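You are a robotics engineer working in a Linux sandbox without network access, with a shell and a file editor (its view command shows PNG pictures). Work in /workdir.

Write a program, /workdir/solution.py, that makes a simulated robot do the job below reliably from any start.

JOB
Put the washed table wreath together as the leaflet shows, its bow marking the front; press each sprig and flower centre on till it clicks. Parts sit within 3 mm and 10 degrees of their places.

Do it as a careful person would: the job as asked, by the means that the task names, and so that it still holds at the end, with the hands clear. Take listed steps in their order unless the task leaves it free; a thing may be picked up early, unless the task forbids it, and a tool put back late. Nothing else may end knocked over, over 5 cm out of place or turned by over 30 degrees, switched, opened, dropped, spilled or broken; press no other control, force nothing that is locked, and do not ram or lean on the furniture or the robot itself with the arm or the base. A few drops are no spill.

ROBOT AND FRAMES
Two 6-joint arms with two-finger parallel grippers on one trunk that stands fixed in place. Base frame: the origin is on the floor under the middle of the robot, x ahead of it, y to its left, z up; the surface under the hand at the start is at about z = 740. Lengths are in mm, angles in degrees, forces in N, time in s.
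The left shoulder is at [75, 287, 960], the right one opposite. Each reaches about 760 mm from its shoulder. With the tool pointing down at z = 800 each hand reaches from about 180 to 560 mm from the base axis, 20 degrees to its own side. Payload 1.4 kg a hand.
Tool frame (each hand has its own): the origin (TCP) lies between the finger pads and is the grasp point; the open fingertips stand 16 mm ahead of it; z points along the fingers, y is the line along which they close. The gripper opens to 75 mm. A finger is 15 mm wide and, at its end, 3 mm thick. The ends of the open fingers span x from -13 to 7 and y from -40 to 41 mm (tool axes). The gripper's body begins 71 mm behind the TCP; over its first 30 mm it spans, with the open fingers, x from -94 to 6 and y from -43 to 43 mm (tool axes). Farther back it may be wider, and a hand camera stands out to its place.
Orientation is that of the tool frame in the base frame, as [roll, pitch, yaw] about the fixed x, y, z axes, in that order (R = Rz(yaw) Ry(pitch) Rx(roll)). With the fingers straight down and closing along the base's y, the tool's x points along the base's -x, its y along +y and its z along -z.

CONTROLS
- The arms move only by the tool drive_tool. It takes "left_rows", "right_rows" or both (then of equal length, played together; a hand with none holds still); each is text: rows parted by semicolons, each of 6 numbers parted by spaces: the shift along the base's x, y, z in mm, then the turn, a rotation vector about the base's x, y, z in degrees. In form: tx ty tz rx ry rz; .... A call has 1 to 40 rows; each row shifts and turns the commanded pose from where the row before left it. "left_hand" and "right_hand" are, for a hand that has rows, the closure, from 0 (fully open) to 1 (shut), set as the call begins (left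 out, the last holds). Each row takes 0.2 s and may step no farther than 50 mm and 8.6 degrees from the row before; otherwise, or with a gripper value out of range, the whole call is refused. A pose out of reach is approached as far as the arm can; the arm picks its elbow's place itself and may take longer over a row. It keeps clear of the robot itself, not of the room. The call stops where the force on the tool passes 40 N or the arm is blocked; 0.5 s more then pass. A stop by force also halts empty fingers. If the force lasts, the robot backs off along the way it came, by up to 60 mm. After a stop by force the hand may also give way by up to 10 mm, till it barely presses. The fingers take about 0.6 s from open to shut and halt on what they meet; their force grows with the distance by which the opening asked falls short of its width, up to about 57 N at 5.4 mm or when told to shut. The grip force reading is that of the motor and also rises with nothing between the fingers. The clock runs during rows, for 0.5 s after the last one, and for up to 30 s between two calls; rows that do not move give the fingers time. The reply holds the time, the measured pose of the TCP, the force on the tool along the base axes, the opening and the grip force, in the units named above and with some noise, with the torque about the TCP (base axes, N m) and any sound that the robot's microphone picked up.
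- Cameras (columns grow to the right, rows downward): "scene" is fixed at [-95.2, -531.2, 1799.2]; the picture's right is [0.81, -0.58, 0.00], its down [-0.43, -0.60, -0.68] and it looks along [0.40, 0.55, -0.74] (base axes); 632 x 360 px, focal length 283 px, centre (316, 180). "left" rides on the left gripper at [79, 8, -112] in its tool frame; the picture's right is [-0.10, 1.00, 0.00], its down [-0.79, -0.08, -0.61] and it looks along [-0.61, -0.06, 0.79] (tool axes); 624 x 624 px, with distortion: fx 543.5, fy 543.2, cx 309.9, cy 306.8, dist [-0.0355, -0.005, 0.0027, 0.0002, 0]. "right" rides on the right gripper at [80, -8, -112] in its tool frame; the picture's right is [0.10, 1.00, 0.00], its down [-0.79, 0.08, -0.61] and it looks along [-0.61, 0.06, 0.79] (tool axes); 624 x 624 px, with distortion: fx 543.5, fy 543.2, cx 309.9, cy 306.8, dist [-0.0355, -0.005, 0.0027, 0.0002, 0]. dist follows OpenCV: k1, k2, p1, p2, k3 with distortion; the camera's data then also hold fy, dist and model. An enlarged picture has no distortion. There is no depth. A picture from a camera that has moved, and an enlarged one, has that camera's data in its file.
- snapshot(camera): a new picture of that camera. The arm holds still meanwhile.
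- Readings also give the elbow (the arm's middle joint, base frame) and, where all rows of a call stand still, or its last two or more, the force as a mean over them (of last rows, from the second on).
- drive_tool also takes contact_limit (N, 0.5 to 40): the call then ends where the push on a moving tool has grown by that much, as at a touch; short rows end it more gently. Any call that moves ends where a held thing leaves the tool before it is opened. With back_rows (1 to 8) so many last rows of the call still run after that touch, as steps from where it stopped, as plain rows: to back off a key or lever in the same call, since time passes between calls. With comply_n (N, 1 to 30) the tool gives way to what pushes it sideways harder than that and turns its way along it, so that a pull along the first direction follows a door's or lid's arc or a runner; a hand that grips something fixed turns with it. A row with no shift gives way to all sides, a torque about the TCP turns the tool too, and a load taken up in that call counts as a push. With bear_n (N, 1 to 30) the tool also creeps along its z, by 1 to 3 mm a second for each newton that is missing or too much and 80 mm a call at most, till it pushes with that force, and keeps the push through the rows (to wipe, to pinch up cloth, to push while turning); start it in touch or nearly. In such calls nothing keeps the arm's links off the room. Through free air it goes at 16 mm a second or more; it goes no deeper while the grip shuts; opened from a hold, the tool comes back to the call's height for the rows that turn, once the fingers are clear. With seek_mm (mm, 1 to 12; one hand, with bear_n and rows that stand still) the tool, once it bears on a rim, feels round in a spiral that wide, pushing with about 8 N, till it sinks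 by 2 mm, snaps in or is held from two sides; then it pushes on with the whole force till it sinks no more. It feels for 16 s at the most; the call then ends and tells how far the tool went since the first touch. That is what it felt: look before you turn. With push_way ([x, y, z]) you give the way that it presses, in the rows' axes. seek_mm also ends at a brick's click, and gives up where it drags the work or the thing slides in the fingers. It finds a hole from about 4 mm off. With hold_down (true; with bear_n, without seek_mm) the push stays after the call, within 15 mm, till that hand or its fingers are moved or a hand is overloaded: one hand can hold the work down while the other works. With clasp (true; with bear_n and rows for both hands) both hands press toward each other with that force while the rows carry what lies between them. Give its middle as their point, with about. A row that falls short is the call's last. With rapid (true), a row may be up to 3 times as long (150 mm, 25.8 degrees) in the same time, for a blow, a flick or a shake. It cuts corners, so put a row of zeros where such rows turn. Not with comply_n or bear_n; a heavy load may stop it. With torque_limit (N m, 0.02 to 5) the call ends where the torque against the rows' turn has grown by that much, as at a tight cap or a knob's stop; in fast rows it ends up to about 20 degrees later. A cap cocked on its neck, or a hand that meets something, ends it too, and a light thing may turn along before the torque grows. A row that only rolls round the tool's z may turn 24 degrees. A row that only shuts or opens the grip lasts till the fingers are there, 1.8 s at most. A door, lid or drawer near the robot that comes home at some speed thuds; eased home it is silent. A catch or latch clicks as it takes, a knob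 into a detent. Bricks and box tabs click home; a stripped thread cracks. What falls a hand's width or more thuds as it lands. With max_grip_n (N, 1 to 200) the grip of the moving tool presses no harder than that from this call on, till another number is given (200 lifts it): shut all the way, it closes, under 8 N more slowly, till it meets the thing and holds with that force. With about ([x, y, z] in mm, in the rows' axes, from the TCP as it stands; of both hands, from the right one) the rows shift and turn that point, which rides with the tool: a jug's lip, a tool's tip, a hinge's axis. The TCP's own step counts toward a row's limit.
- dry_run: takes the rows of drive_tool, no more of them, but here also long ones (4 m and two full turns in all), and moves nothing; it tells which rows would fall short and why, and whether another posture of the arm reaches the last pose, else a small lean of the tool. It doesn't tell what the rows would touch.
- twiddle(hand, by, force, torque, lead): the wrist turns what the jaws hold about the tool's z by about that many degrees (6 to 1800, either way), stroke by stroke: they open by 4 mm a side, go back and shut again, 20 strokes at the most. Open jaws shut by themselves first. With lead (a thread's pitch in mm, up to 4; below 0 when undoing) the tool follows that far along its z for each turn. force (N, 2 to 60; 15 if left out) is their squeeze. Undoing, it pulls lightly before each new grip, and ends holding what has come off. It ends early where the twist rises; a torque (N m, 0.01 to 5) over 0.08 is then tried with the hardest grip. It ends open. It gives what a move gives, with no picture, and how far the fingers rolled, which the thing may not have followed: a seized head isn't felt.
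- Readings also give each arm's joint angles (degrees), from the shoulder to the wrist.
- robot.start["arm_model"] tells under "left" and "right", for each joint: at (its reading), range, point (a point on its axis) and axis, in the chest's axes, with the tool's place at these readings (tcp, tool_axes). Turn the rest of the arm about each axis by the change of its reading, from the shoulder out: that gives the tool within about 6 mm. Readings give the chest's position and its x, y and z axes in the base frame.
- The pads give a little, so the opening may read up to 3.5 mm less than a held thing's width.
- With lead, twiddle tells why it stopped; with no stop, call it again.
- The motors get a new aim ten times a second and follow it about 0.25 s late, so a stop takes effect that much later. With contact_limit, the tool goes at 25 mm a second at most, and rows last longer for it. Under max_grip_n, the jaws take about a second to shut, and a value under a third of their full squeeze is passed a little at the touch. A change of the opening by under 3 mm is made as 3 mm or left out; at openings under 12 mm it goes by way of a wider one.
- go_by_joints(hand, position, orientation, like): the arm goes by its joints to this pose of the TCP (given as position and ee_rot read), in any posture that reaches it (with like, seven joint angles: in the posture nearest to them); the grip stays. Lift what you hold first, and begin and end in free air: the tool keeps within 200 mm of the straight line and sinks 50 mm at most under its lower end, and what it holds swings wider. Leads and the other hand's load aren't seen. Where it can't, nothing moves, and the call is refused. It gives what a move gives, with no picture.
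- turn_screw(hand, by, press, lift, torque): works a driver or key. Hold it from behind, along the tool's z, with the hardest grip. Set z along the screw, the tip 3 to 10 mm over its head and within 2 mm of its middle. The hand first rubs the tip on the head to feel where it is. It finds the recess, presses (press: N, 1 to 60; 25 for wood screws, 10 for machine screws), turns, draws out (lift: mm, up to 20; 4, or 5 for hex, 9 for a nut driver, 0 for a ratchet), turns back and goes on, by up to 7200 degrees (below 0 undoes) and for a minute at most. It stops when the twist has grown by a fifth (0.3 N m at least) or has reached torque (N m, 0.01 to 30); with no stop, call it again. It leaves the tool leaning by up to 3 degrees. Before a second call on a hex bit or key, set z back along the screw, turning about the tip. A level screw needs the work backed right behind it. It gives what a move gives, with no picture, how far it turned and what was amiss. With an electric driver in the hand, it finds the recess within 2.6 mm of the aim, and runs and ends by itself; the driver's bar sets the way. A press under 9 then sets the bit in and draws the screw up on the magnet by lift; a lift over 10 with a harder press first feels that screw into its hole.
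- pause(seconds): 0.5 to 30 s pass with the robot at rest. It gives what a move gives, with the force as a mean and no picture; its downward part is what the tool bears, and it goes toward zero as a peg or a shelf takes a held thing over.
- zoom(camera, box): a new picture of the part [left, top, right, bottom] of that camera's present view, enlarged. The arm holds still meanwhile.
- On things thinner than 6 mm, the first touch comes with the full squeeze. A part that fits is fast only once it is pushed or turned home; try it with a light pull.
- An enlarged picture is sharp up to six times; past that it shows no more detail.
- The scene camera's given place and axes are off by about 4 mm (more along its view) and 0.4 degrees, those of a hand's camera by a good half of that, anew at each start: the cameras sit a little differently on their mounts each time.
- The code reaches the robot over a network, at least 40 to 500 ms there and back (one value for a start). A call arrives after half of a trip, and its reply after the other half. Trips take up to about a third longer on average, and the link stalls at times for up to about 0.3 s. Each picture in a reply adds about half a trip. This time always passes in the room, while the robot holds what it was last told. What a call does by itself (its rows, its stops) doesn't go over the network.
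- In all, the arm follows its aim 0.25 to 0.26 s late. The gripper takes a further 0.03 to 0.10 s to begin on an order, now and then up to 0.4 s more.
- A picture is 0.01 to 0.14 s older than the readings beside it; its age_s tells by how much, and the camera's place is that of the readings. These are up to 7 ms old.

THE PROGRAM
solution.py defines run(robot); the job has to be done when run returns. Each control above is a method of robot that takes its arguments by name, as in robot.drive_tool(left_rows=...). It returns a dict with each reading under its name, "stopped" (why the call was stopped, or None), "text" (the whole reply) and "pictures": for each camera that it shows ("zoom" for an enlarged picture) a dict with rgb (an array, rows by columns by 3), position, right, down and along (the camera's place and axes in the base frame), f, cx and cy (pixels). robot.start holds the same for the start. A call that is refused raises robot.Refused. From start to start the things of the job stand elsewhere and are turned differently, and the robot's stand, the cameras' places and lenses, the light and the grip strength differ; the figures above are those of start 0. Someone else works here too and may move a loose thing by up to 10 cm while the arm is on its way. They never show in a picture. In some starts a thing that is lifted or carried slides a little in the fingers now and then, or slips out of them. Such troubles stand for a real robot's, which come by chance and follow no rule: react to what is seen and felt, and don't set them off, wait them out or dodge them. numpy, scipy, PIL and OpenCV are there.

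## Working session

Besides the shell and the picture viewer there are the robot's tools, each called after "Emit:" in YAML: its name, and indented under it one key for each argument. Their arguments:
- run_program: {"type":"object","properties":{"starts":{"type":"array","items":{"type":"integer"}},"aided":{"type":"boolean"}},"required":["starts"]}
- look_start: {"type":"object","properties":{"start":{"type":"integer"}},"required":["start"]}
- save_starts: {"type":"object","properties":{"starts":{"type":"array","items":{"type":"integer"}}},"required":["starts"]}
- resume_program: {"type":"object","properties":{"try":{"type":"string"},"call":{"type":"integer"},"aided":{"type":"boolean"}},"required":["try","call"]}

Start 0 reads:
time_s: 0.0
left_position: [253.2, 105.6, 1020.8]
left_ee_rot: [179.8, 0.5, -180.0]
left_force: [0.1, -0.3, 0.9]
left_moment: [0.02, -0.03, -0.01]
left_width: 75.0
left_grip_force: 0.0
left_joint angles: [39.6, 8.0, 0.0, 86.7, 85.1, 90.4, 39.5]
left_elbow: [103.9, 263.9, 1220.9]
right_position: [301.1, -141.1, 975.0]
right_ee_rot: [179.7, -0.1, -179.7]
right_force: [0.3, 0.1, 0.1]
right_moment: [-0.01, 0.0, 0.01]
right_width: 75.0
right_grip_force: 0.1
right_joint angles: [29.0, 11.8, 0.0, 92.6, 75.5, 89.7, 28.8]
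right_elbow: [125.1, -264.1, 1217.9]
chest position: [0.1, 0.1, 960.0]
chest axes: [[1.0, 0.0004, 0.0], [-0.0004, 1.0, 0.0], [0.0, 0.0, 1.0]]
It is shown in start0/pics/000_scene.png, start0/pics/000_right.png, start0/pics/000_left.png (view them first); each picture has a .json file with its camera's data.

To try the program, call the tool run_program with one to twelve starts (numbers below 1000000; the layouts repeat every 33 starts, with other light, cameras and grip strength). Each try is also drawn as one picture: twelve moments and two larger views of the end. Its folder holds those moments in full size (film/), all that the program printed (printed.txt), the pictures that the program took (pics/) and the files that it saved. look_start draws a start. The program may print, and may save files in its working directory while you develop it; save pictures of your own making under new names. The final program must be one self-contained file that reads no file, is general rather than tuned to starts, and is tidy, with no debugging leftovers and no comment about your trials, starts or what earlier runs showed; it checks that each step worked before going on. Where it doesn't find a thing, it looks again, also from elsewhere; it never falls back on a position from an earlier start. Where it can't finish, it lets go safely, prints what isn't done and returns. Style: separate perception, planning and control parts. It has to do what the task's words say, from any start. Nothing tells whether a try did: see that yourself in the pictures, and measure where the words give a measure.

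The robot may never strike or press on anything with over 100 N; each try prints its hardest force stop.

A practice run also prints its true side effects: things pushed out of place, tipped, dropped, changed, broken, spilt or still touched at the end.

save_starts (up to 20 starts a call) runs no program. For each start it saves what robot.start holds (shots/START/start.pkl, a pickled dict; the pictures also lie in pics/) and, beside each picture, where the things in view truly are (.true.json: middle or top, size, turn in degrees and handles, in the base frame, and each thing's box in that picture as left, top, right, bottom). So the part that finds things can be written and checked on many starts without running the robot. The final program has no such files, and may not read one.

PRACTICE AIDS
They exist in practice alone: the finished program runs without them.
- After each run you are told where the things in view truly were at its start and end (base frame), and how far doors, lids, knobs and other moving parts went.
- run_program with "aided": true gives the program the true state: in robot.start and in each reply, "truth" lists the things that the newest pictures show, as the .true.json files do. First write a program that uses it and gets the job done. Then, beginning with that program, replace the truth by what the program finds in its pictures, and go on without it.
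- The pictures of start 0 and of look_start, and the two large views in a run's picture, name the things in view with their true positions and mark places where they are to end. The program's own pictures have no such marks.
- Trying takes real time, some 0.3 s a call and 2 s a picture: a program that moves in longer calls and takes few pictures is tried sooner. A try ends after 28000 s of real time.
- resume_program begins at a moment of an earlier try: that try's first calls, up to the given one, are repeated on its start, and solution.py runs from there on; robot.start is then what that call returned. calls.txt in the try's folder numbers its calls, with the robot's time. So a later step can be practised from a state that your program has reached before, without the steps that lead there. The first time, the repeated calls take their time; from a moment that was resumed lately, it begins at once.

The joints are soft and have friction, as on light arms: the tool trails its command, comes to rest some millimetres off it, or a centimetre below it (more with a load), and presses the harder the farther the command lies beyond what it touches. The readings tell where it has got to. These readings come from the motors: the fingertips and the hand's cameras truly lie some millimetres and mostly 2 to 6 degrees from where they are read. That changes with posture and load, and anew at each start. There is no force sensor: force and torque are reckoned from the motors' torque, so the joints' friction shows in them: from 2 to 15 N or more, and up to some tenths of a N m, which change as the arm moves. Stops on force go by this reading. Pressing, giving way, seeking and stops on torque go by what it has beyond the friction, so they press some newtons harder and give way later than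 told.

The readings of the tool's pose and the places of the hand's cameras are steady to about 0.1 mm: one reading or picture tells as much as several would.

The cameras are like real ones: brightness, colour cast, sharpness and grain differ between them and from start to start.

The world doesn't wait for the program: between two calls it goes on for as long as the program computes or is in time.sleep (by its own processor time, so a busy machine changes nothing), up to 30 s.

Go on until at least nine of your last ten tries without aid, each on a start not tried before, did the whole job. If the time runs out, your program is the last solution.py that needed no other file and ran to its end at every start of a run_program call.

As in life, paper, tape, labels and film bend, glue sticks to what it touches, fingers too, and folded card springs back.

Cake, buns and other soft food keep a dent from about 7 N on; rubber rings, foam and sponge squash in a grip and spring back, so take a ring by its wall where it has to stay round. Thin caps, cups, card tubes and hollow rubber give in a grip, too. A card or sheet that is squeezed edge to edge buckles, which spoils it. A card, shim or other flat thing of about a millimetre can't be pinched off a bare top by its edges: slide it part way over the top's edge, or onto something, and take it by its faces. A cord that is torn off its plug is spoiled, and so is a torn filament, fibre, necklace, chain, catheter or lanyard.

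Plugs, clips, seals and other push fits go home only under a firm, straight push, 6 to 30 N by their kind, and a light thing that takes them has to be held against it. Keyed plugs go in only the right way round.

```bash
cd /workdir; ls -laR . | head -50; nproc; free -g; python3 -V; python3 -c "import cv2, scipy, numpy; print(cv2.__version__, scipy.__version__, numpy.__version__)"; pip list 2>/dev/null
```

```text
.:
total 16
drwxr-xr-x  4 agent agent 4096 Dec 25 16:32 .
drwxr-xr-x 22 root  root  4096 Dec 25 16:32 ..
drwxr-xr-x  2 agent agent 4096 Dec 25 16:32 pics
drwxr-xr-x  3 agent agent 4096 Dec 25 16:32 start0

./pics:
total 8
drwxr-xr-x 2 agent agent 4096 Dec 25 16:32 .
drwxr-xr-x 4 agent agent 4096 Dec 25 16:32 ..

./start0:
total 12
drwxr-xr-x 3 agent agent 4096 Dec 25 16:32 .
drwxr-xr-x 4 agent agent 4096 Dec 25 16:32 ..
drwxr-xr-x 2 agent agent 4096 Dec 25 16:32 pics

./start0/pics:
total 1440
drwxr-xr-x 2 agent agent   4096 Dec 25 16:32 .
drwxr-xr-x 3 agent agent   4096 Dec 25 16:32 ..
-rw-r--r-- 1 agent agent    275 Jan  1  1970 000_left.json
-rw-r--r-- 1 agent agent 535279 Jan  1  1970 000_left.png
-rw-r--r-- 1 agent agent    275 Jan  1  1970 000_right.json
-rw-r--r-- 1 agent agent 575104 Jan  1  1970 000_right.png
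-rw-r--r-- 1 agent agent    197 Jan  1  1970 000_scene.json
-rw-r--r-- 1 agent agent 336808 Jan  1  1970 000_scene.png
2
               total        used        free      shared  buff/cache   available
Mem:               3           0           3           0           0           3
Swap:              0           0           0
Python 3.13.15
4.12.0 1.16.1 2.3.5
```

View /workdir/start0/pics/000_scene.png

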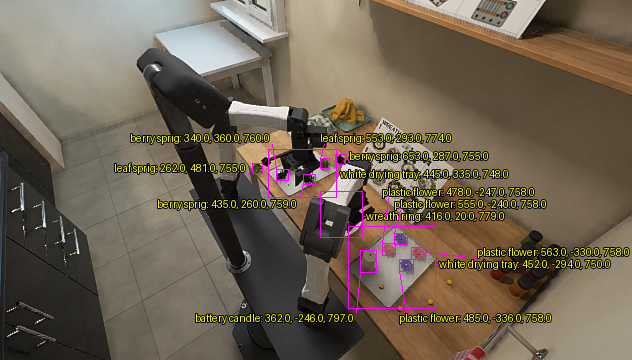

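View /workdir/start0/pics/000_right.png

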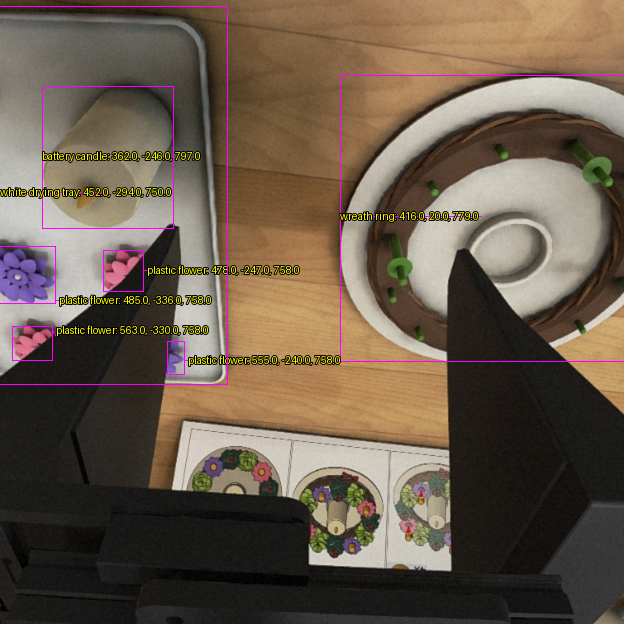

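View /workdir/start0/pics/000_left.png

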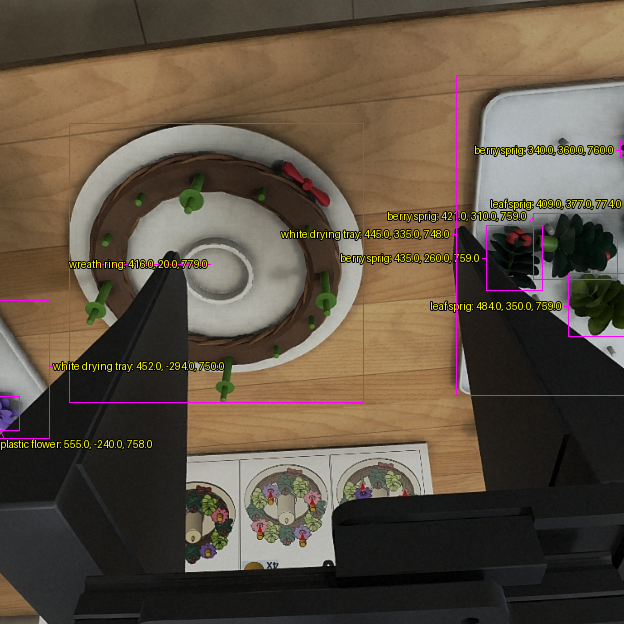

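Emit:
save_starts:
  starts: [0,1,2,3,4,5,6,7,8,9,10,11]

```text
shots/0: start.pkl, pics/000_scene.true.json, pics/000_right.true.json, pics/000_left.true.json
shots/1: start.pkl, pics/000_scene.true.json, pics/000_right.true.json, pics/000_left.true.json
shots/2: start.pkl, pics/000_scene.true.json, pics/000_right.true.json, pics/000_left.true.json
shots/3: start.pkl, pics/000_scene.true.json, pics/000_right.true.json, pics/000_left.true.json
shots/4: start.pkl, pics/000_scene.true.json, pics/000_right.true.json, pics/000_left.true.json
shots/5: start.pkl, pics/000_scene.true.json, pics/000_right.true.json, pics/000_left.true.json
shots/6: start.pkl, pics/000_scene.true.json, pics/000_right.true.json, pics/000_left.true.json
shots/7: start.pkl, pics/000_scene.true.json, pics/000_right.true.json, pics/000_left.true.json
shots/8: start.pkl, pics/000_scene.true.json, pics/000_right.true.json, pics/000_left.true.json
shots/9: start.pkl, pics/000_scene.true.json, pics/000_right.true.json, pics/000_left.true.json
shots/10: start.pkl, pics/000_scene.true.json, pics/000_right.true.json, pics/000_left.true.json
shots/11: start.pkl, pics/000_scene.true.json, pics/000_right.true.json, pics/000_left.true.json
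```

```bash
cd /workdir; cat start0/pics/*.json; ls -R shots | head -30; cat shots/0/pics/000_scene.true.json
```

```text
{"position": [172.8, 113.6, 1132.2], "right": [0.0979, 0.9952, 0.0025], "down": [0.7833, -0.0786, 0.6165], "along": [0.6138, -0.0584, -0.7873], "f": 543.5, "cx": 309.9, "cy": 306.8, "fy": 543.2, "dist": [-0.0355, -0.005, 0.0027, 0.0002, 0], "model": "radial", "age_s": 0.075}{"position": [222.1, -149.4, 1087.1], "right": [-0.1019, 0.9948, 0.0044], "down": [0.7891, 0.0781, 0.6092], "along": [0.6058, 0.0656, -0.7929], "f": 543.5, "cx": 309.9, "cy": 306.8, "fy": 543.2, "dist": [-0.0355, -0.005, 0.0027, 0.0002, 0], "model": "radial", "age_s": 0.079}{"position": [-95.2, -531.2, 1799.2], "right": [0.8116, -0.5842, 0.0], "down": [-0.4298, -0.5971, -0.6773], "along": [0.3957, 0.5497, -0.7357], "f": 282.9, "cx": 316.0, "cy": 180.0, "age_s": 0.086}shots:
0
1
10
11
2
3
4
5
6
7
8
9

shots/0:
pics
start.pkl

shots/0/pics:
000_left.json
000_left.png
000_left.true.json
000_right.json
000_right.png
000_right.true.json
000_scene.json
000_scene.png
000_scene.true.json

shots/1:
{"time_s": 0.0, "things": [{"name": "wreath ring", "centre": [416.0, 20.0, 779.0], "size": [242.0, 242.0, 78.0], "yaw": -139.0, "tilt": 0, "foot_top_z": [740.0, 818.0], "box": [320, 191, 362, 237]}, {"name": "plastic flower", "centre": [555.0, -240.0, 758.0], "size": [48.0, 48.0, 8.0], "yaw": -85.0, "tilt": 0, "foot_top_z": [754.0, 762.0], "box": [394, 233, 407, 244]}, {"name": "plastic flower", "centre": [563.0, -330.0, 758.0], "size": [48.0, 48.0, 8.0], "yaw": -85.0, "tilt": 0, "foot_top_z": [754.0, 762.0], "box": [411, 247, 425, 259]}, {"name": "plastic flower", "centre": [485.0, -336.0, 758.0], "size": [48.0, 48.0, 8.0], "yaw": -85.0, "tilt": 0, "foot_top_z": [754.0, 762.0], "box": [399, 259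, 413, 271]}, {"name": "plastic flower", "centre": [478.0, -247.0, 758.0], "size": [48.0, 48.0, 8.0], "yaw": -85.0, "tilt": 0, "foot_top_z": [754.0, 762.0], "box": [382, 243, 395, 255]}, {"name": "battery candle", "centre": [362.0, -246.0, 797.0], "size": [50.0, 50.0, 107.0], "yaw": -85.0, "tilt": 0, "foot_top_z": [744.0, 851.0], "box": [360, 250, 376, 272]}, {"name": "berry sprig", "centre": [653.0, 287.0, 755.0], "size": [32.0, 32.0, 61.0], "yaw": -1.0, "tilt": 90, "foot_top_z": [736.0, 775.0], "box": [335, 154, 345, 164]}, {"name": "leaf sprig", "centre": [553.0, 293.0, 774.0], "size": [32.0, 32.0, 61.0], "yaw": -16.0, "tilt": 0, "foot_top_z": [744.0, 805.0], "box": [320, 158, 329, 168]}, {"name": "berry sprig", "centre": [435.0, 260.0, 759.0], "size": [32.0, 32.0, 61.0], "yaw": 80.0, "tilt": 90, "foot_top_z": [737.0, 782.0], "box": [303, 174, 315, 184]}, {"name": "leaf sprig", "centre": [484.0, 350.0, 759.0], "size": [32.0, 32.0, 61.0], "yaw": -44.0, "tilt": 90, "foot_top_z": [740.0, 779.0]}, {"name": "berry sprig", "centre": [421.0, 310.0, 759.0], "size": [32.0, 32.0, 61.0], "yaw": -13.0, "tilt": 90, "foot_top_z": [740.0, 779.0]}, {"name": "leaf sprig", "centre": [262.0, 481.0, 755.0], "size": [32.0, 32.0, 61.0], "yaw": 147.0, "tilt": 90, "foot_top_z": [736.0, 775.0], "box": [252, 163, 262, 173]}, {"name": "berry sprig", "centre": [340.0, 360.0, 760.0], "size": [32.0, 32.0, 61.0], "yaw": 94.0, "tilt": 90, "foot_top_z": [742.0, 777.0], "box": [276, 169, 288, 180]}, {"name": "leaf sprig", "centre": [409.0, 377.0, 774.0], "size": [32.0, 32.0, 61.0], "yaw": -43.0, "tilt": 0, "foot_top_z": [744.0, 805.0]}, {"name": "white drying tray", "centre": [452.0, -294.0, 750.0], "size": [210.0, 300.0, 20.0], "yaw": -85.0, "tilt": 0, "foot_top_z": [740.0, 760.0], "box": [348, 226,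 435, 308]}, {"name": "white drying tray", "centre": [445.0, 335.0, 748.0], "size": [210.0, 300.0, 16.0], "yaw": -90.0, "tilt": 0, "foot_top_z": [740.0, 756.0], "box": [268, 149, 336, 197]}]}
```

```bash
cd /workdir; cat > /tmp/show.py <<'E'
import json,sys,pickle
for s in range(12):
    seen={}
    for c in ('scene','left','right'):
        for t in json.load(open(f'shots/{s}/pics/000_{c}.true.json'))['things']:
            seen[(t['name'],tuple(t['centre']))]=t
    print('--',s)
    for k in sorted(seen):
        t=seen[k]; print('  ',t['name'],t['centre'],t['size'],t['yaw'],t['tilt'],t['foot_top_z'],{a:b for a,b in t.items() if a not in('name','centre','size','yaw','tilt','foot_top_z','box')} or '')
d=pickle.load(open('shots/0/start.pkl','rb'))
for k,v in d.items():
    if k!='pictures': print(k,v)
print({k:list(v) for k,v in d['pictures'].items()})
E
python3 /tmp/show.py | (head -75; echo ...; tail -50)
```

```text
-- 0
   battery candle [362.0, -246.0, 797.0] [50.0, 50.0, 107.0] -85.0 0 [744.0, 851.0] 
   berry sprig [340.0, 360.0, 760.0] [32.0, 32.0, 61.0] 94.0 90 [742.0, 777.0] 
   berry sprig [421.0, 310.0, 759.0] [32.0, 32.0, 61.0] -13.0 90 [740.0, 779.0] 
   berry sprig [435.0, 260.0, 759.0] [32.0, 32.0, 61.0] 80.0 90 [737.0, 782.0] 
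   berry sprig [653.0, 287.0, 755.0] [32.0, 32.0, 61.0] -1.0 90 [736.0, 775.0] 
   leaf sprig [262.0, 481.0, 755.0] [32.0, 32.0, 61.0] 147.0 90 [736.0, 775.0] 
   leaf sprig [409.0, 377.0, 774.0] [32.0, 32.0, 61.0] -43.0 0 [744.0, 805.0] 
   leaf sprig [484.0, 350.0, 759.0] [32.0, 32.0, 61.0] -44.0 90 [740.0, 779.0] 
   leaf sprig [553.0, 293.0, 774.0] [32.0, 32.0, 61.0] -16.0 0 [744.0, 805.0] 
   plastic flower [478.0, -247.0, 758.0] [48.0, 48.0, 8.0] -85.0 0 [754.0, 762.0] 
   plastic flower [485.0, -336.0, 758.0] [48.0, 48.0, 8.0] -85.0 0 [754.0, 762.0] 
   plastic flower [555.0, -240.0, 758.0] [48.0, 48.0, 8.0] -85.0 0 [754.0, 762.0] 
   plastic flower [563.0, -330.0, 758.0] [48.0, 48.0, 8.0] -85.0 0 [754.0, 762.0] 
   white drying tray [445.0, 335.0, 748.0] [210.0, 300.0, 16.0] -90.0 0 [740.0, 756.0] 
   white drying tray [452.0, -294.0, 750.0] [210.0, 300.0, 20.0] -85.0 0 [740.0, 760.0] 
   wreath ring [416.0, 20.0, 779.0] [242.0, 242.0, 78.0] -139.0 0 [740.0, 818.0] 
-- 1
   battery candle [326.0, -273.0, 797.0] [50.0, 50.0, 107.0] -143.0 0 [744.0, 851.0] 
   berry sprig [474.0, 331.0, 759.0] [32.0, 32.0, 61.0] -33.0 90 [740.0, 779.0] 
   berry sprig [526.0, 249.0, 759.0] [32.0, 32.0, 61.0] 162.0 90 [740.0, 779.0] 
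   berry sprig [553.0, 377.0, 774.0] [32.0, 32.0, 61.0] -90.0 0 [744.0, 805.0] 
   flower centre [402.0, -375.0, 752.0] [18.0, 18.0, 16.0] 42.0 0 [744.0, 759.0] 
   leaf sprig [337.0, 293.0, 774.0] [32.0, 32.0, 61.0] -154.0 0 [744.0, 805.0] 
   leaf sprig [397.0, 345.0, 759.0] [32.0, 32.0, 61.0] -153.0 90 [740.0, 779.0] 
   leaf sprig [443.0, 257.0, 759.0] [32.0, 32.0, 61.0] -4.0 90 [740.0, 779.0] 
   leaf sprig [680.0, 297.0, 756.0] [32.0, 32.0, 61.0] 144.0 90 [740.0, 772.0] 
   plastic flower [475.0, -360.0, 758.0] [48.0, 48.0, 8.0] -90.0 0 [754.0, 762.0] 
   plastic flower [475.0, -270.0, 758.0] [48.0, 48.0, 8.0] -90.0 0 [754.0, 762.0] 
   plastic flower [553.0, -360.0, 758.0] [48.0, 48.0, 8.0] -90.0 0 [754.0, 762.0] 
   plastic flower [553.0, -270.0, 758.0] [48.0, 48.0, 8.0] -90.0 0 [754.0, 762.0] 
   white drying tray [445.0, -315.0, 750.0] [210.0, 300.0, 20.0] -90.0 0 [740.0, 760.0] 
   white drying tray [445.0, 335.0, 748.0] [210.0, 300.0, 16.0] -90.0 0 [740.0, 756.0] 
   wreath ring [411.0, -46.0, 779.0] [242.0, 242.0, 78.0] 101.0 0 [740.0, 818.0] 
-- 2
   battery candle [408.0, -188.0, 797.0] [50.0, 50.0, 107.0] -28.0 0 [744.0, 851.0] 
   berry sprig [398.0, 356.0, 759.0] [32.0, 32.0, 61.0] 113.0 90 [740.0, 779.0] 
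   berry sprig [488.0, 310.0, 759.0] [32.0, 32.0, 61.0] 141.0 90 [740.0, 779.0] 
   berry sprig [559.0, 306.0, 759.0] [32.0, 32.0, 61.0] 99.0 90 [737.0, 782.0] 
   berry sprig [709.0, 360.0, 756.0] [32.0, 32.0, 61.0] -155.0 90 [740.0, 772.0] 
   flower centre [415.0, -436.0, 748.0] [18.0, 18.0, 16.0] -169.0 0 [740.0, 755.0] 
   flower centre [429.0, -259.0, 752.0] [18.0, 18.0, 16.0] 94.0 0 [744.0, 759.0] 
   flower centre [655.0, -274.0, 748.0] [18.0, 18.0, 16.0] -69.0 0 [740.0, 755.0] 
   leaf sprig [466.0, 386.0, 759.0] [32.0, 32.0, 61.0] -169.0 90 [740.0, 779.0] 
   leaf sprig [539.0, 393.0, 759.0] [32.0, 32.0, 61.0] -34.0 90 [737.0, 782.0] 
   leaf sprig [593.0, 387.0, 759.0] [32.0, 32.0, 61.0] 165.0 90 [740.0, 779.0] 
   plastic flower [525.0, -310.0, 758.0] [48.0, 48.0, 8.0] -90.0 0 [754.0, 762.0] 
   plastic flower [525.0, -220.0, 758.0] [48.0, 48.0, 8.0] -90.0 0 [754.0, 762.0] 
   plastic flower [603.0, -310.0, 758.0] [48.0, 48.0, 8.0] -90.0 0 [754.0, 762.0] 
   plastic flower [603.0, -220.0, 758.0] [48.0, 48.0, 8.0] -90.0 0 [754.0, 762.0] 
   wreath ring [512.0, 44.0, 779.0] [242.0, 242.0, 78.0] 162.0 0 [740.0, 818.0] 
-- 3
   battery candle [400.0, -88.0, 797.0] [50.0, 50.0, 107.0] -56.0 0 [744.0, 851.0] 
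   berry sprig [387.0, 527.0, 774.0] [32.0, 32.0, 61.0] -117.0 0 [744.0, 805.0] 
   berry sprig [459.0, 443.0, 774.0] [32.0, 32.0, 61.0] 132.0 0 [744.0, 805.0] 
   berry sprig [520.0, 427.0, 759.0] [32.0, 32.0, 61.0] 63.0 90 [740.0, 779.0] 
   berry sprig [705.0, 455.0, 756.0] [32.0, 32.0, 61.0] -172.0 90 [740.0, 772.0] 
   flower centre [443.0, -234.0, 752.0] [18.0, 18.0, 16.0] 6.0 0 [744.0, 759.0] 
   flower centre [495.0, -296.0, 748.0] [18.0, 18.0, 16.0] -119.0 0 [740.0, 755.0] 
   flower centre [633.0, -296.0, 748.0] [18.0, 18.0, 16.0] 120.0 0 [740.0, 755.0] 
   leaf sprig [369.0, 580.0, 774.0] [32.0, 32.0, 61.0] -91.0 0 [744.0, 805.0] 
   leaf sprig [570.0, 516.0, 759.0] [32.0, 32.0, 61.0] 15.0 90 [740.0, 779.0] 
   leaf sprig [621.0, 432.0, 759.0] [32.0, 32.0, 61.0] 163.0 90 [740.0, 779.0] 
   plastic flower [529.0, -111.0, 758.0] [48.0, 48.0, 8.0] -88.0 0 [754.0, 762.0] 
   plastic flower [533.0, -201.0, 758.0] [48.0, 48.0, 8.0] -88.0 0 [754.0, 762.0] 
   plastic flower [607.0, -108.0, 758.0] [48.0, 48.0, 8.0] -88.0 0 [754.0, 762.0] 
   plastic flower [611.0, -198.0, 758.0] [48.0, 48.0, 8.0] -88.0 0 [754.0, 762.0] 
   wreath ring [472.0, 174.0, 779.0] [242.0, 242.0, 78.0] -108.0 0 [740.0, 818.0] 
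-- 4
   battery candle [329.0, -323.0, 797.0] [50.0, 50.0, 107.0] 126.0 0 [744.0, 851.0] 
   berry sprig [383.0, 334.0, 759.0] [32.0, 32.0, 61.0] -2.0 90 [740.0, 779.0] 
   berry sprig [425.0, 282.0, 759.0] [32.0, 32.0, 61.0] 87.0 90 [740.0, 779.0] 
   berry sprig [517.0, 250.0, 759.0] [32.0, 32.0, 61.0] 172.0 90 [740.0, 779.0] 
   berry sprig [553.0, 327.0, 774.0] [32.0, 32.0, 61.0] -90.0 0 [744.0, 805.0] 
   flower centre [413.0, -326.0, 752.0] [18.0, 18.0, 16.0] -161.0 0 [744.0, 759.0] 
...
   flower centre [466.0, -339.0, 748.0] [18.0, 18.0, 16.0] -38.0 0 [740.0, 755.0] 
   flower centre [513.0, -348.0, 748.0] [18.0, 18.0, 16.0] -108.0 0 [740.0, 755.0] 
   leaf sprig [265.0, 399.0, 760.0] [32.0, 32.0, 61.0] -12.0 90 [744.0, 776.0] 
   leaf sprig [450.0, 462.0, 760.0] [32.0, 32.0, 61.0] -74.0 90 [744.0, 776.0] 
   plastic flower [435.0, -159.0, 758.0] [48.0, 48.0, 8.0] -87.0 0 [754.0, 762.0] 
   plastic flower [440.0, -248.0, 758.0] [48.0, 48.0, 8.0] -87.0 0 [754.0, 762.0] 
   plastic flower [513.0, -154.0, 758.0] [48.0, 48.0, 8.0] -87.0 0 [754.0, 762.0] 
   plastic flower [518.0, -244.0, 758.0] [48.0, 48.0, 8.0] -87.0 0 [754.0, 762.0] 
   wreath ring [402.0, 129.0, 779.0] [242.0, 242.0, 78.0] 30.0 0 [740.0, 818.0] 
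stopped None
text time_s: 0.0
left_position: [253.2, 105.6, 1020.8]
left_ee_rot: [179.8, 0.5, -180.0]
left_force: [0.1, -0.3, 0.9]
left_moment: [0.02, -0.03, -0.01]
left_width: 75.0
left_grip_force: 0.0
left_joint angles: [39.6, 8.0, 0.0, 86.7, 85.1, 90.4, 39.5]
left_elbow: [103.9, 263.9, 1220.9]
right_position: [301.1, -141.1, 975.0]
right_ee_rot: [179.7, -0.1, -179.7]
right_force: [0.3, 0.1, 0.1]
right_moment: [-0.01, 0.0, 0.01]
right_width: 75.0
right_grip_force: 0.1
right_joint angles: [29.0, 11.8, 0.0, 92.6, 75.5, 89.7, 28.8]
right_elbow: [125.1, -264.1, 1217.9]
chest position: [0.1, 0.1, 960.0]
chest axes: [[1.0, 0.0004, 0.0], [-0.0004, 1.0, 0.0], [0.0, 0.0, 1.0]]
time_s 0.0
left_position [253.2, 105.6, 1020.8]
left_ee_rot [179.8, 0.5, -180.0]
left_force [0.1, -0.3, 0.9]
left_moment [0.02, -0.03, -0.01]
left_width 75.0
left_grip_force 0.0
left_joint angles [39.6, 8.0, 0.0, 86.7, 85.1, 90.4, 39.5]
left_elbow [103.9, 263.9, 1220.9]
right_position [301.1, -141.1, 975.0]
right_ee_rot [179.7, -0.1, -179.7]
right_force [0.3, 0.1, 0.1]
right_moment [-0.01, 0.0, 0.01]
right_width 75.0
right_grip_force 0.1
right_joint angles [29.0, 11.8, 0.0, 92.6, 75.5, 89.7, 28.8]
right_elbow [125.1, -264.1, 1217.9]
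chest position [0.1, 0.1, 960.0]
chest axes [[1.0, 0.0004, 0.0], [-0.0004, 1.0, 0.0], [0.0, 0.0, 1.0]]
arm_model {'left': {'at': [39.58, 7.97, 0.0, 86.67, 85.12, 90.42, 39.53], 'range': [[-148.0, 173.0], [-88.0, 118.0], [0.0, 0.0], [2.0, 175.0], [-88.0, 88.0], [2.0, 178.0], [-118.0, 118.0]], 'point': [[60.0, 300.0, -40.9], [75.4, 287.2, 0.0], [75.4, 287.2, 0.0], [103.6, 263.9, 261.5], [295.6, 105.2, 301.4], [326.3, 79.9, 227.6], [296.1, 105.2, 192.1]], 'axis': [[0.0, 0.0, -1.0], [0.6371, 0.7708, 0.0], [0.0, 0.0, 0.0], [0.6371, 0.7708, 0.0], [0.6371, 0.7708, 0.0], [0.7708, -0.6371, 0.0042], [-0.0079, -0.0029, 1.0]], 'slides': [False, False, False, False, False, False, False], 'tcp': [253.1, 105.6, 60.8], 'tool_axes': [[-1.0, 0.0009, -0.0079], [0.0009, 1.0, 0.0029], [0.0079, 0.0029, -1.0]]}, 'right': {'at': [28.99, 11.81, 0.0, 92.62, 75.51, 89.71, 28.76], 'range': [[-148.0, 173.0], [-88.0, 118.0], [0.0, 0.0], [2.0, 175.0], [-88.0, 88.0], [2.0, 178.0], [-118.0, 118.0]], 'point': [[60.0, -300.0, -40.9], [77.5, -290.3, 0.0], [77.5, -290.3, 0.0], [124.8, -264.1, 258.4], [345.4, -141.8, 255.4], [380.0, -122.7, 181.5], [345.4, -141.7, 146.1]], 'axis': [[0.0, 0.0, 1.0], [-0.4847, 0.8747, 0.0], [0.0, 0.0, 0.0], [-0.4847, 0.8747, 0.0], [-0.4847, 0.8747, 0.0], [-0.8747, -0.4847, -0.0009], [-0.0017, 0.0049, -1.0]], 'slides': [False, False, False, False, False, False, False], 'tcp': [301.2, -141.2, 15.2], 'tool_axes': [[-1.0, -0.004, 0.0017], [-0.004, 1.0, 0.0049], [-0.0017, 0.0049, -1.0]]}}
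{'scene': ['position', 'right', 'down', 'along', 'f', 'cx', 'cy', 'age_s', 'rgb'], 'right': ['position', 'right', 'down', 'along', 'f', 'cx', 'cy', 'fy', 'dist', 'model', 'age_s', 'rgb'], 'left': ['position', 'right', 'down', 'along', 'f', 'cx', 'cy', 'fy', 'dist', 'model', 'age_s', 'rgb']}
```

Emit:
look_start:
  start: 1

```text
time_s: 0.0
left_position: [258.3, 90.0, 1028.9]
left_ee_rot: [-180.0, 0.4, 179.8]
left_force: [0.1, -0.6, -0.1]
left_moment: [-0.02, -0.01, 0.01]
left_width: 74.9
left_grip_force: 0.1
left_joint angles: [41.0, 11.5, 0.0, 80.7, 87.5, 90.3, 40.9]
left_elbow: [114.8, 252.1, 1218.9]
right_position: [296.6, -150.5, 975.3]
right_ee_rot: [179.6, 0.0, -179.8]
right_force: [-0.7, 0.1, -0.3]
right_moment: [0.05, -0.02, 0.01]
right_width: 74.9
right_grip_force: 0.0
right_joint angles: [27.8, 9.9, 0.0, 94.9, 75.0, 89.6, 27.6]
right_elbow: [118.2, -270.0, 1219.9]
chest position: [0.0, 0.0, 959.9]
chest axes: [[1.0, 0.0004, 0.0], [-0.0004, 1.0, 0.0], [0.0, 0.0, 1.0]]
pictures: runs/002_start1/pics/000_scene.png, runs/002_start1/pics/000_right.png, runs/002_start1/pics/000_left.png
```

View /workdir/runs/002_start1/pics/000_scene.png

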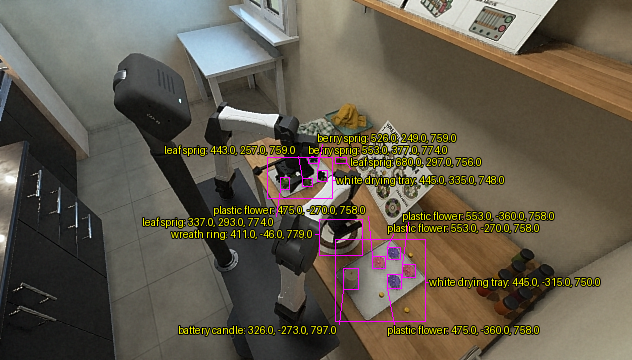

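View /workdir/runs/002_start1/pics/000_left.png

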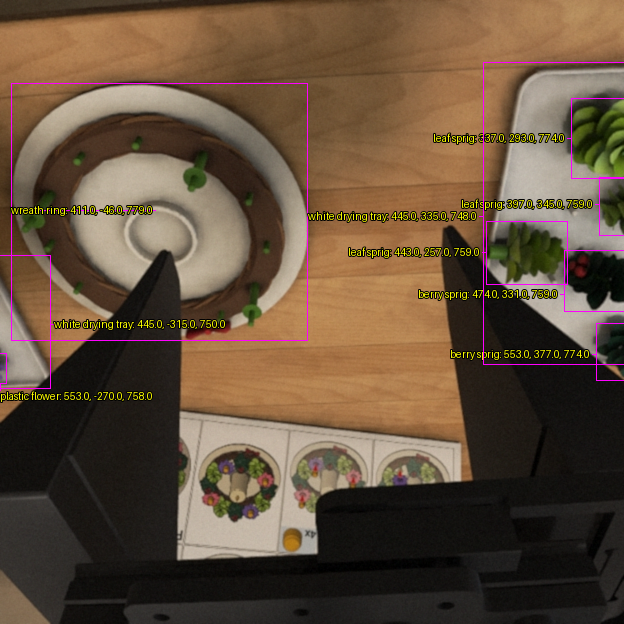

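```bash
cd /workdir; cat > solution.py <<'E'
import numpy as np, pickle
from scipy.spatial.transform import Rotation as Rot
def R_of(rpy): return Rot.from_euler('xyz',rpy,degrees=True).as_matrix()
def run(robot):
    st=robot.start
    cmd={h:[np.array(st[h+'_position'],float),R_of(st[h+'_ee_rot'])] for h in('left','right')}
    def move(h,p,R,**kw):
        p=np.array(p,float)
        dp=p-cmd[h][0]; dr=Rot.from_matrix(R@cmd[h][1].T).as_rotvec(degrees=True)
        n=int(max(1,np.ceil(np.linalg.norm(dp)/40),np.ceil(np.linalg.norm(dr)/8)))
        rows=';'.join([' '.join('%.3f'%v for v in np.r_[dp,dr]/n)]*n)
        r=robot.drive_tool(**{h+'_rows':rows},**kw)
        cmd[h]=[p,R]
        print(r['text']); print(list(r.keys()), list(r.get('pictures',{})))
        return r
    def ori(yaw,pitch): return Rot.from_euler('ZY',[yaw,-pitch],degrees=True).as_matrix()@np.diag([-1,1,-1.])
    r=robot.zoom(camera='scene',box=[340,105,450,225]); print(r['text'])
    move('left',[250,330,1000],ori(0,0))
    move('right',[560,-20,1020],ori(0,-15))
    r=robot.snapshot(camera='right'); print(r['text'])
    move('right',[600,-20,1000],ori(0,10))
    r=robot.snapshot(camera='right')
    r=robot.zoom(camera='right',box=[0,0,312,312])
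    r=robot.zoom(camera='right',box=[312,0,624,312])
    move('right',[400,-250,950],ori(0,-25))
    r=robot.snapshot(camera='right')
    move('left',[450,330,950],ori(0,-25))
    r=robot.snapshot(camera='left')
    r=robot.snapshot(camera='scene')
    move('left',[430,20,900],ori(0,-25))
    r=robot.snapshot(camera='left')
E
```

```text
(no output)
```

Emit:
run_program:
  starts: [0]
  aided: true

```text
start 0: the program ran to its end; ended at 15 s after 15 calls; force stops 0; side effects: none; picture: runs/003_start0/film.png
truly, at the start (base frame, mm): wreath ring middle [416.0, 20.0, 779.0], turned -139.0 degrees; plastic flower middle [555.0, -240.0, 758.0], turned -85.0 degrees; plastic flower middle [563.0, -330.0, 758.0], turned -85.0 degrees; plastic flower middle [485.0, -336.0, 758.0], turned -85.0 degrees; plastic flower middle [478.0, -247.0, 758.0], turned -85.0 degrees; battery candle middle [362.0, -246.0, 797.0], turned -85.0 degrees; berry sprig middle [653.0, 287.0, 755.0], turned -1.0 degrees; leaf sprig middle [553.0, 293.0, 774.0], turned -16.0 degrees; berry sprig middle [435.0, 260.0, 759.0], turned 80.0 degrees; leaf sprig middle [484.0, 350.0, 759.0], turned -44.0 degrees; berry sprig middle [421.0, 310.0, 759.0], turned -13.0 degrees; leaf sprig middle [262.0, 481.0, 755.0], turned 147.0 degrees; berry sprig middle [340.0, 360.0, 760.0], turned 94.0 degrees; leaf sprig middle [409.0, 377.0, 774.0], turned -43.0 degrees; white drying tray middle [452.0, -294.0, 750.0], turned -85.0 degrees; white drying tray middle [445.0, 335.0, 748.0], turned -90.0 degrees
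truly, at the end (base frame, mm): wreath ring middle [416.0, 20.0, 779.0], turned -139.0 degrees; plastic flower middle [563.0, -330.0, 758.0], turned -85.0 degrees; plastic flower middle [485.0, -336.0, 758.0], turned -85.0 degrees; plastic flower middle [478.0, -247.0, 758.0], turned -85.0 degrees; battery candle middle [362.0, -246.0, 797.0], turned -85.0 degrees; leaf sprig middle [553.0, 293.0, 774.0], turned -16.0 degrees; leaf sprig middle [484.0, 350.0, 759.0], turned -44.0 degrees; berry sprig middle [421.0, 310.0, 759.0], turned -13.0 degrees; flower centre middle [349.0, -340.0, 752.0], turned -85.0 degrees; leaf sprig middle [262.0, 481.0, 755.0], turned 147.0 degrees; berry sprig middle [340.0, 360.0, 760.0], turned 94.0 degrees; leaf sprig middle [409.0, 377.0, 774.0], turned -43.0 degrees; white drying tray middle [452.0, -294.0, 750.0], turned -85.0 degrees; tea towel middle [50.0, -625.0, 999.0], its own corners [[266.0, -619.0, 847.0], [-153.0, -613.0, 833.0], [-162.0, -632.0, 852.0], [245.0, -641.0, 835.0]], 6% lying open; white drying tray middle [445.0, 335.0, 748.0], turned -90.0 degrees; wreath leaflet middle [762.0, -11.0, 873.0], turned -92.0 degrees
est axes', 'truth', 'pictures'] []
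time_s: 10.9
left_position: [343.4, 330.4, 976.3]
left_ee_rot: [-179.8, -11.1, -179.9]
left_force: [-8.1, -0.9, -2.8]
left_moment: [-0.02, -0.06, 0.01]
left_width: 75.0
left_grip_force: 0.1
left_joint angles: [-4.9, 22.7, 0.0, 81.0, 87.3, 90.8, -4.8]
left_elbow: [180.9, 310.0, 1204.0]
left hand out of reach, approached as far as the arm can: row 3 (row 3: joint 4 at its end (1 is at the shoulder); short by 6.0 mm and 1.0 degrees)
right_position: [207.1, -341.4, 914.0]
right_ee_rot: [179.4, -13.4, -179.9]
right_force: [2.2, -0.4, 0.0]
right_moment: [0.04, -0.06, 0.0]
right_width: 75.0
right_grip_force: 0.0
right_joint angles: [-10.7, -1.7, 0.0, 125.5, 69.5, 91.9, -10.4]
right_elbow: [71.9, -302.0, 1224.0]
left joints allow a turn about the tool's z of: [110.0, -130.0]
chest position: [0.1, 0.1, 960.0]
chest axes: [[1.0, 0.0, 0.0], [0.0, 1.0, 0.0], [0.0, 0.0, 1.0]]
['stopped', 'text', 'time_s', 'left_position', 'left_ee_rot', 'left_force', 'left_moment', 'left_width', 'left_grip_force', 'left_joint angles', 'left_elbow', 'left hand out of reach, approached as far as the arm can', 'right_position', 'right_ee_rot', 'right_force', 'right_moment', 'right_width', 'right_grip_force', 'right_joint angles', 'right_elbow', "left joints allow a turn about the tool's z of", 'chest position', 'chest axes', 'truth', 'pictures'] []
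time_s: 14.1
left_position: [324.0, 21.2, 927.7]
left_ee_rot: [-180.0, -10.9, 179.9]
left_force: [-8.3, 7.1, -2.4]
left_moment: [0.02, -0.04, -0.07]
left_width: 75.0
left_grip_force: 0.0
left_joint angles: [39.5, 42.1, 0.0, 61.6, 84.7, 83.1, 38.9]
left_elbow: [211.9, 175.0, 1156.0]
right_position: [206.9, -341.5, 913.9]
right_ee_rot: [179.4, -13.4, -180.0]
right_force: [2.1, 0.0, 0.6]
right_moment: [0.06, -0.05, -0.01]
right_width: 75.0
right_grip_force: 0.0
right_joint angles: [-10.7, -1.7, 0.0, 125.5, 69.5, 91.9, -10.4]
right_elbow: [71.9, -302.0, 1224.0]
left joints allow a turn about the tool's z of: [160.0, -80.0]
chest position: [0.1, 0.1, 960.0]
chest axes: [[1.0, 0.0, 0.0], [0.0, 1.0, 0.0], [0.0, 0.0, 1.0]]
['stopped', 'text', 'time_s', 'left_position', 'left_ee_rot', 'left_force', 'left_moment', 'left_width', 'left_grip_force', 'left_joint angles', 'left_elbow', 'right_position', 'right_ee_rot', 'right_force', 'right_moment', 'right_width', 'right_grip_force', 'right_joint angles', 'right_elbow', "left joints allow a turn about the tool's z of", 'chest position', 'chest axes', 'truth', 'pictures'] []
```

```bash
cd /workdir; ls runs/003_start0 runs/003_start0/*/; cat runs/003_start0/calls.txt | cut -c1-200; grep -E "position:|ee_rot|out of reach" runs/003_start0/printed.txt | grep -v "^\[" | cut -c1-250
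```

```text
runs/003_start0:
calls.txt
film
film.png
pics
printed.txt
solution.py

runs/003_start0/film/:
00_0s.png
01_0s.png
02_6s.png
03_6s.png
04_6s.png
05_11s.png
06_11s.png
07_12s.png
08_12s.png
09_12s.png
10_15s.png
11_15s.png

runs/003_start0/pics/:
000_left.json
000_left.png
000_right.json
000_right.png
000_scene.json
000_scene.png
001_zoom.json
001_zoom.png
004_right.json
004_right.png
007_right.json
007_right.png
008_zoom.json
008_zoom.png
009_zoom.json
009_zoom.png
011_right.json
011_right.png
014_left.json
014_left.png
015_scene.json
015_scene.png
017_left.json
017_left.png
1 0.2 s zoom
2 2.3 s drive_tool
3 3.6 s drive_tool
4 3.9 s snapshot
5 5.7 s drive_tool
6 5.9 s snapshot
7 6.3 s zoom
8 6.7 s zoom
9 9.2 s drive_tool
10 9.4 s snapshot
11 10.9 s drive_tool
12 11.2 s snapshot
13 11.6 s snapshot
14 14.1 s drive_tool
15 14.3 s snapshot
left_position: [250.9, 331.3, 999.6]
left_ee_rot: [179.4, -0.2, -179.9]
right_position: [301.1, -141.1, 975.0]
right_ee_rot: [179.7, -0.1, -179.8]
chest position: [0.1, 0.1, 960.0]
left_position: [250.8, 331.4, 999.6]
left_ee_rot: [179.4, -0.3, -179.8]
right_position: [363.7, -112.1, 986.7]
right_ee_rot: [179.7, -2.8, -179.9]
right hand out of reach, approached as far as the arm can: row 3 (row 3: joint 4 at its end (1 is at the shoulder); short by 38.0 mm and 2.0 degrees)
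chest position: [0.1, 0.1, 960.0]
left_position: [250.7, 331.3, 999.6]
left_ee_rot: [179.4, -0.3, -179.8]
right_position: [404.7, -111.8, 962.0]
right_ee_rot: [179.9, 20.8, -179.8]
chest position: [0.1, 0.1, 960.0]
left_position: [250.7, 331.1, 999.5]
left_ee_rot: [179.4, -0.3, -179.9]
right_position: [207.3, -341.1, 913.9]
right_ee_rot: [179.3, -13.3, -179.9]
chest position: [0.1, 0.1, 960.0]
left_position: [343.4, 330.4, 976.3]
left_ee_rot: [-179.8, -11.1, -179.9]
left hand out of reach, approached as far as the arm can: row 3 (row 3: joint 4 at its end (1 is at the shoulder); short by 6.0 mm and 1.0 degrees)
right_position: [207.1, -341.4, 914.0]
right_ee_rot: [179.4, -13.4, -179.9]
chest position: [0.1, 0.1, 960.0]
left_position: [324.0, 21.2, 927.7]
left_ee_rot: [-180.0, -10.9, 179.9]
right_position: [206.9, -341.5, 913.9]
right_ee_rot: [179.4, -13.4, -180.0]
chest position: [0.1, 0.1, 960.0]
```

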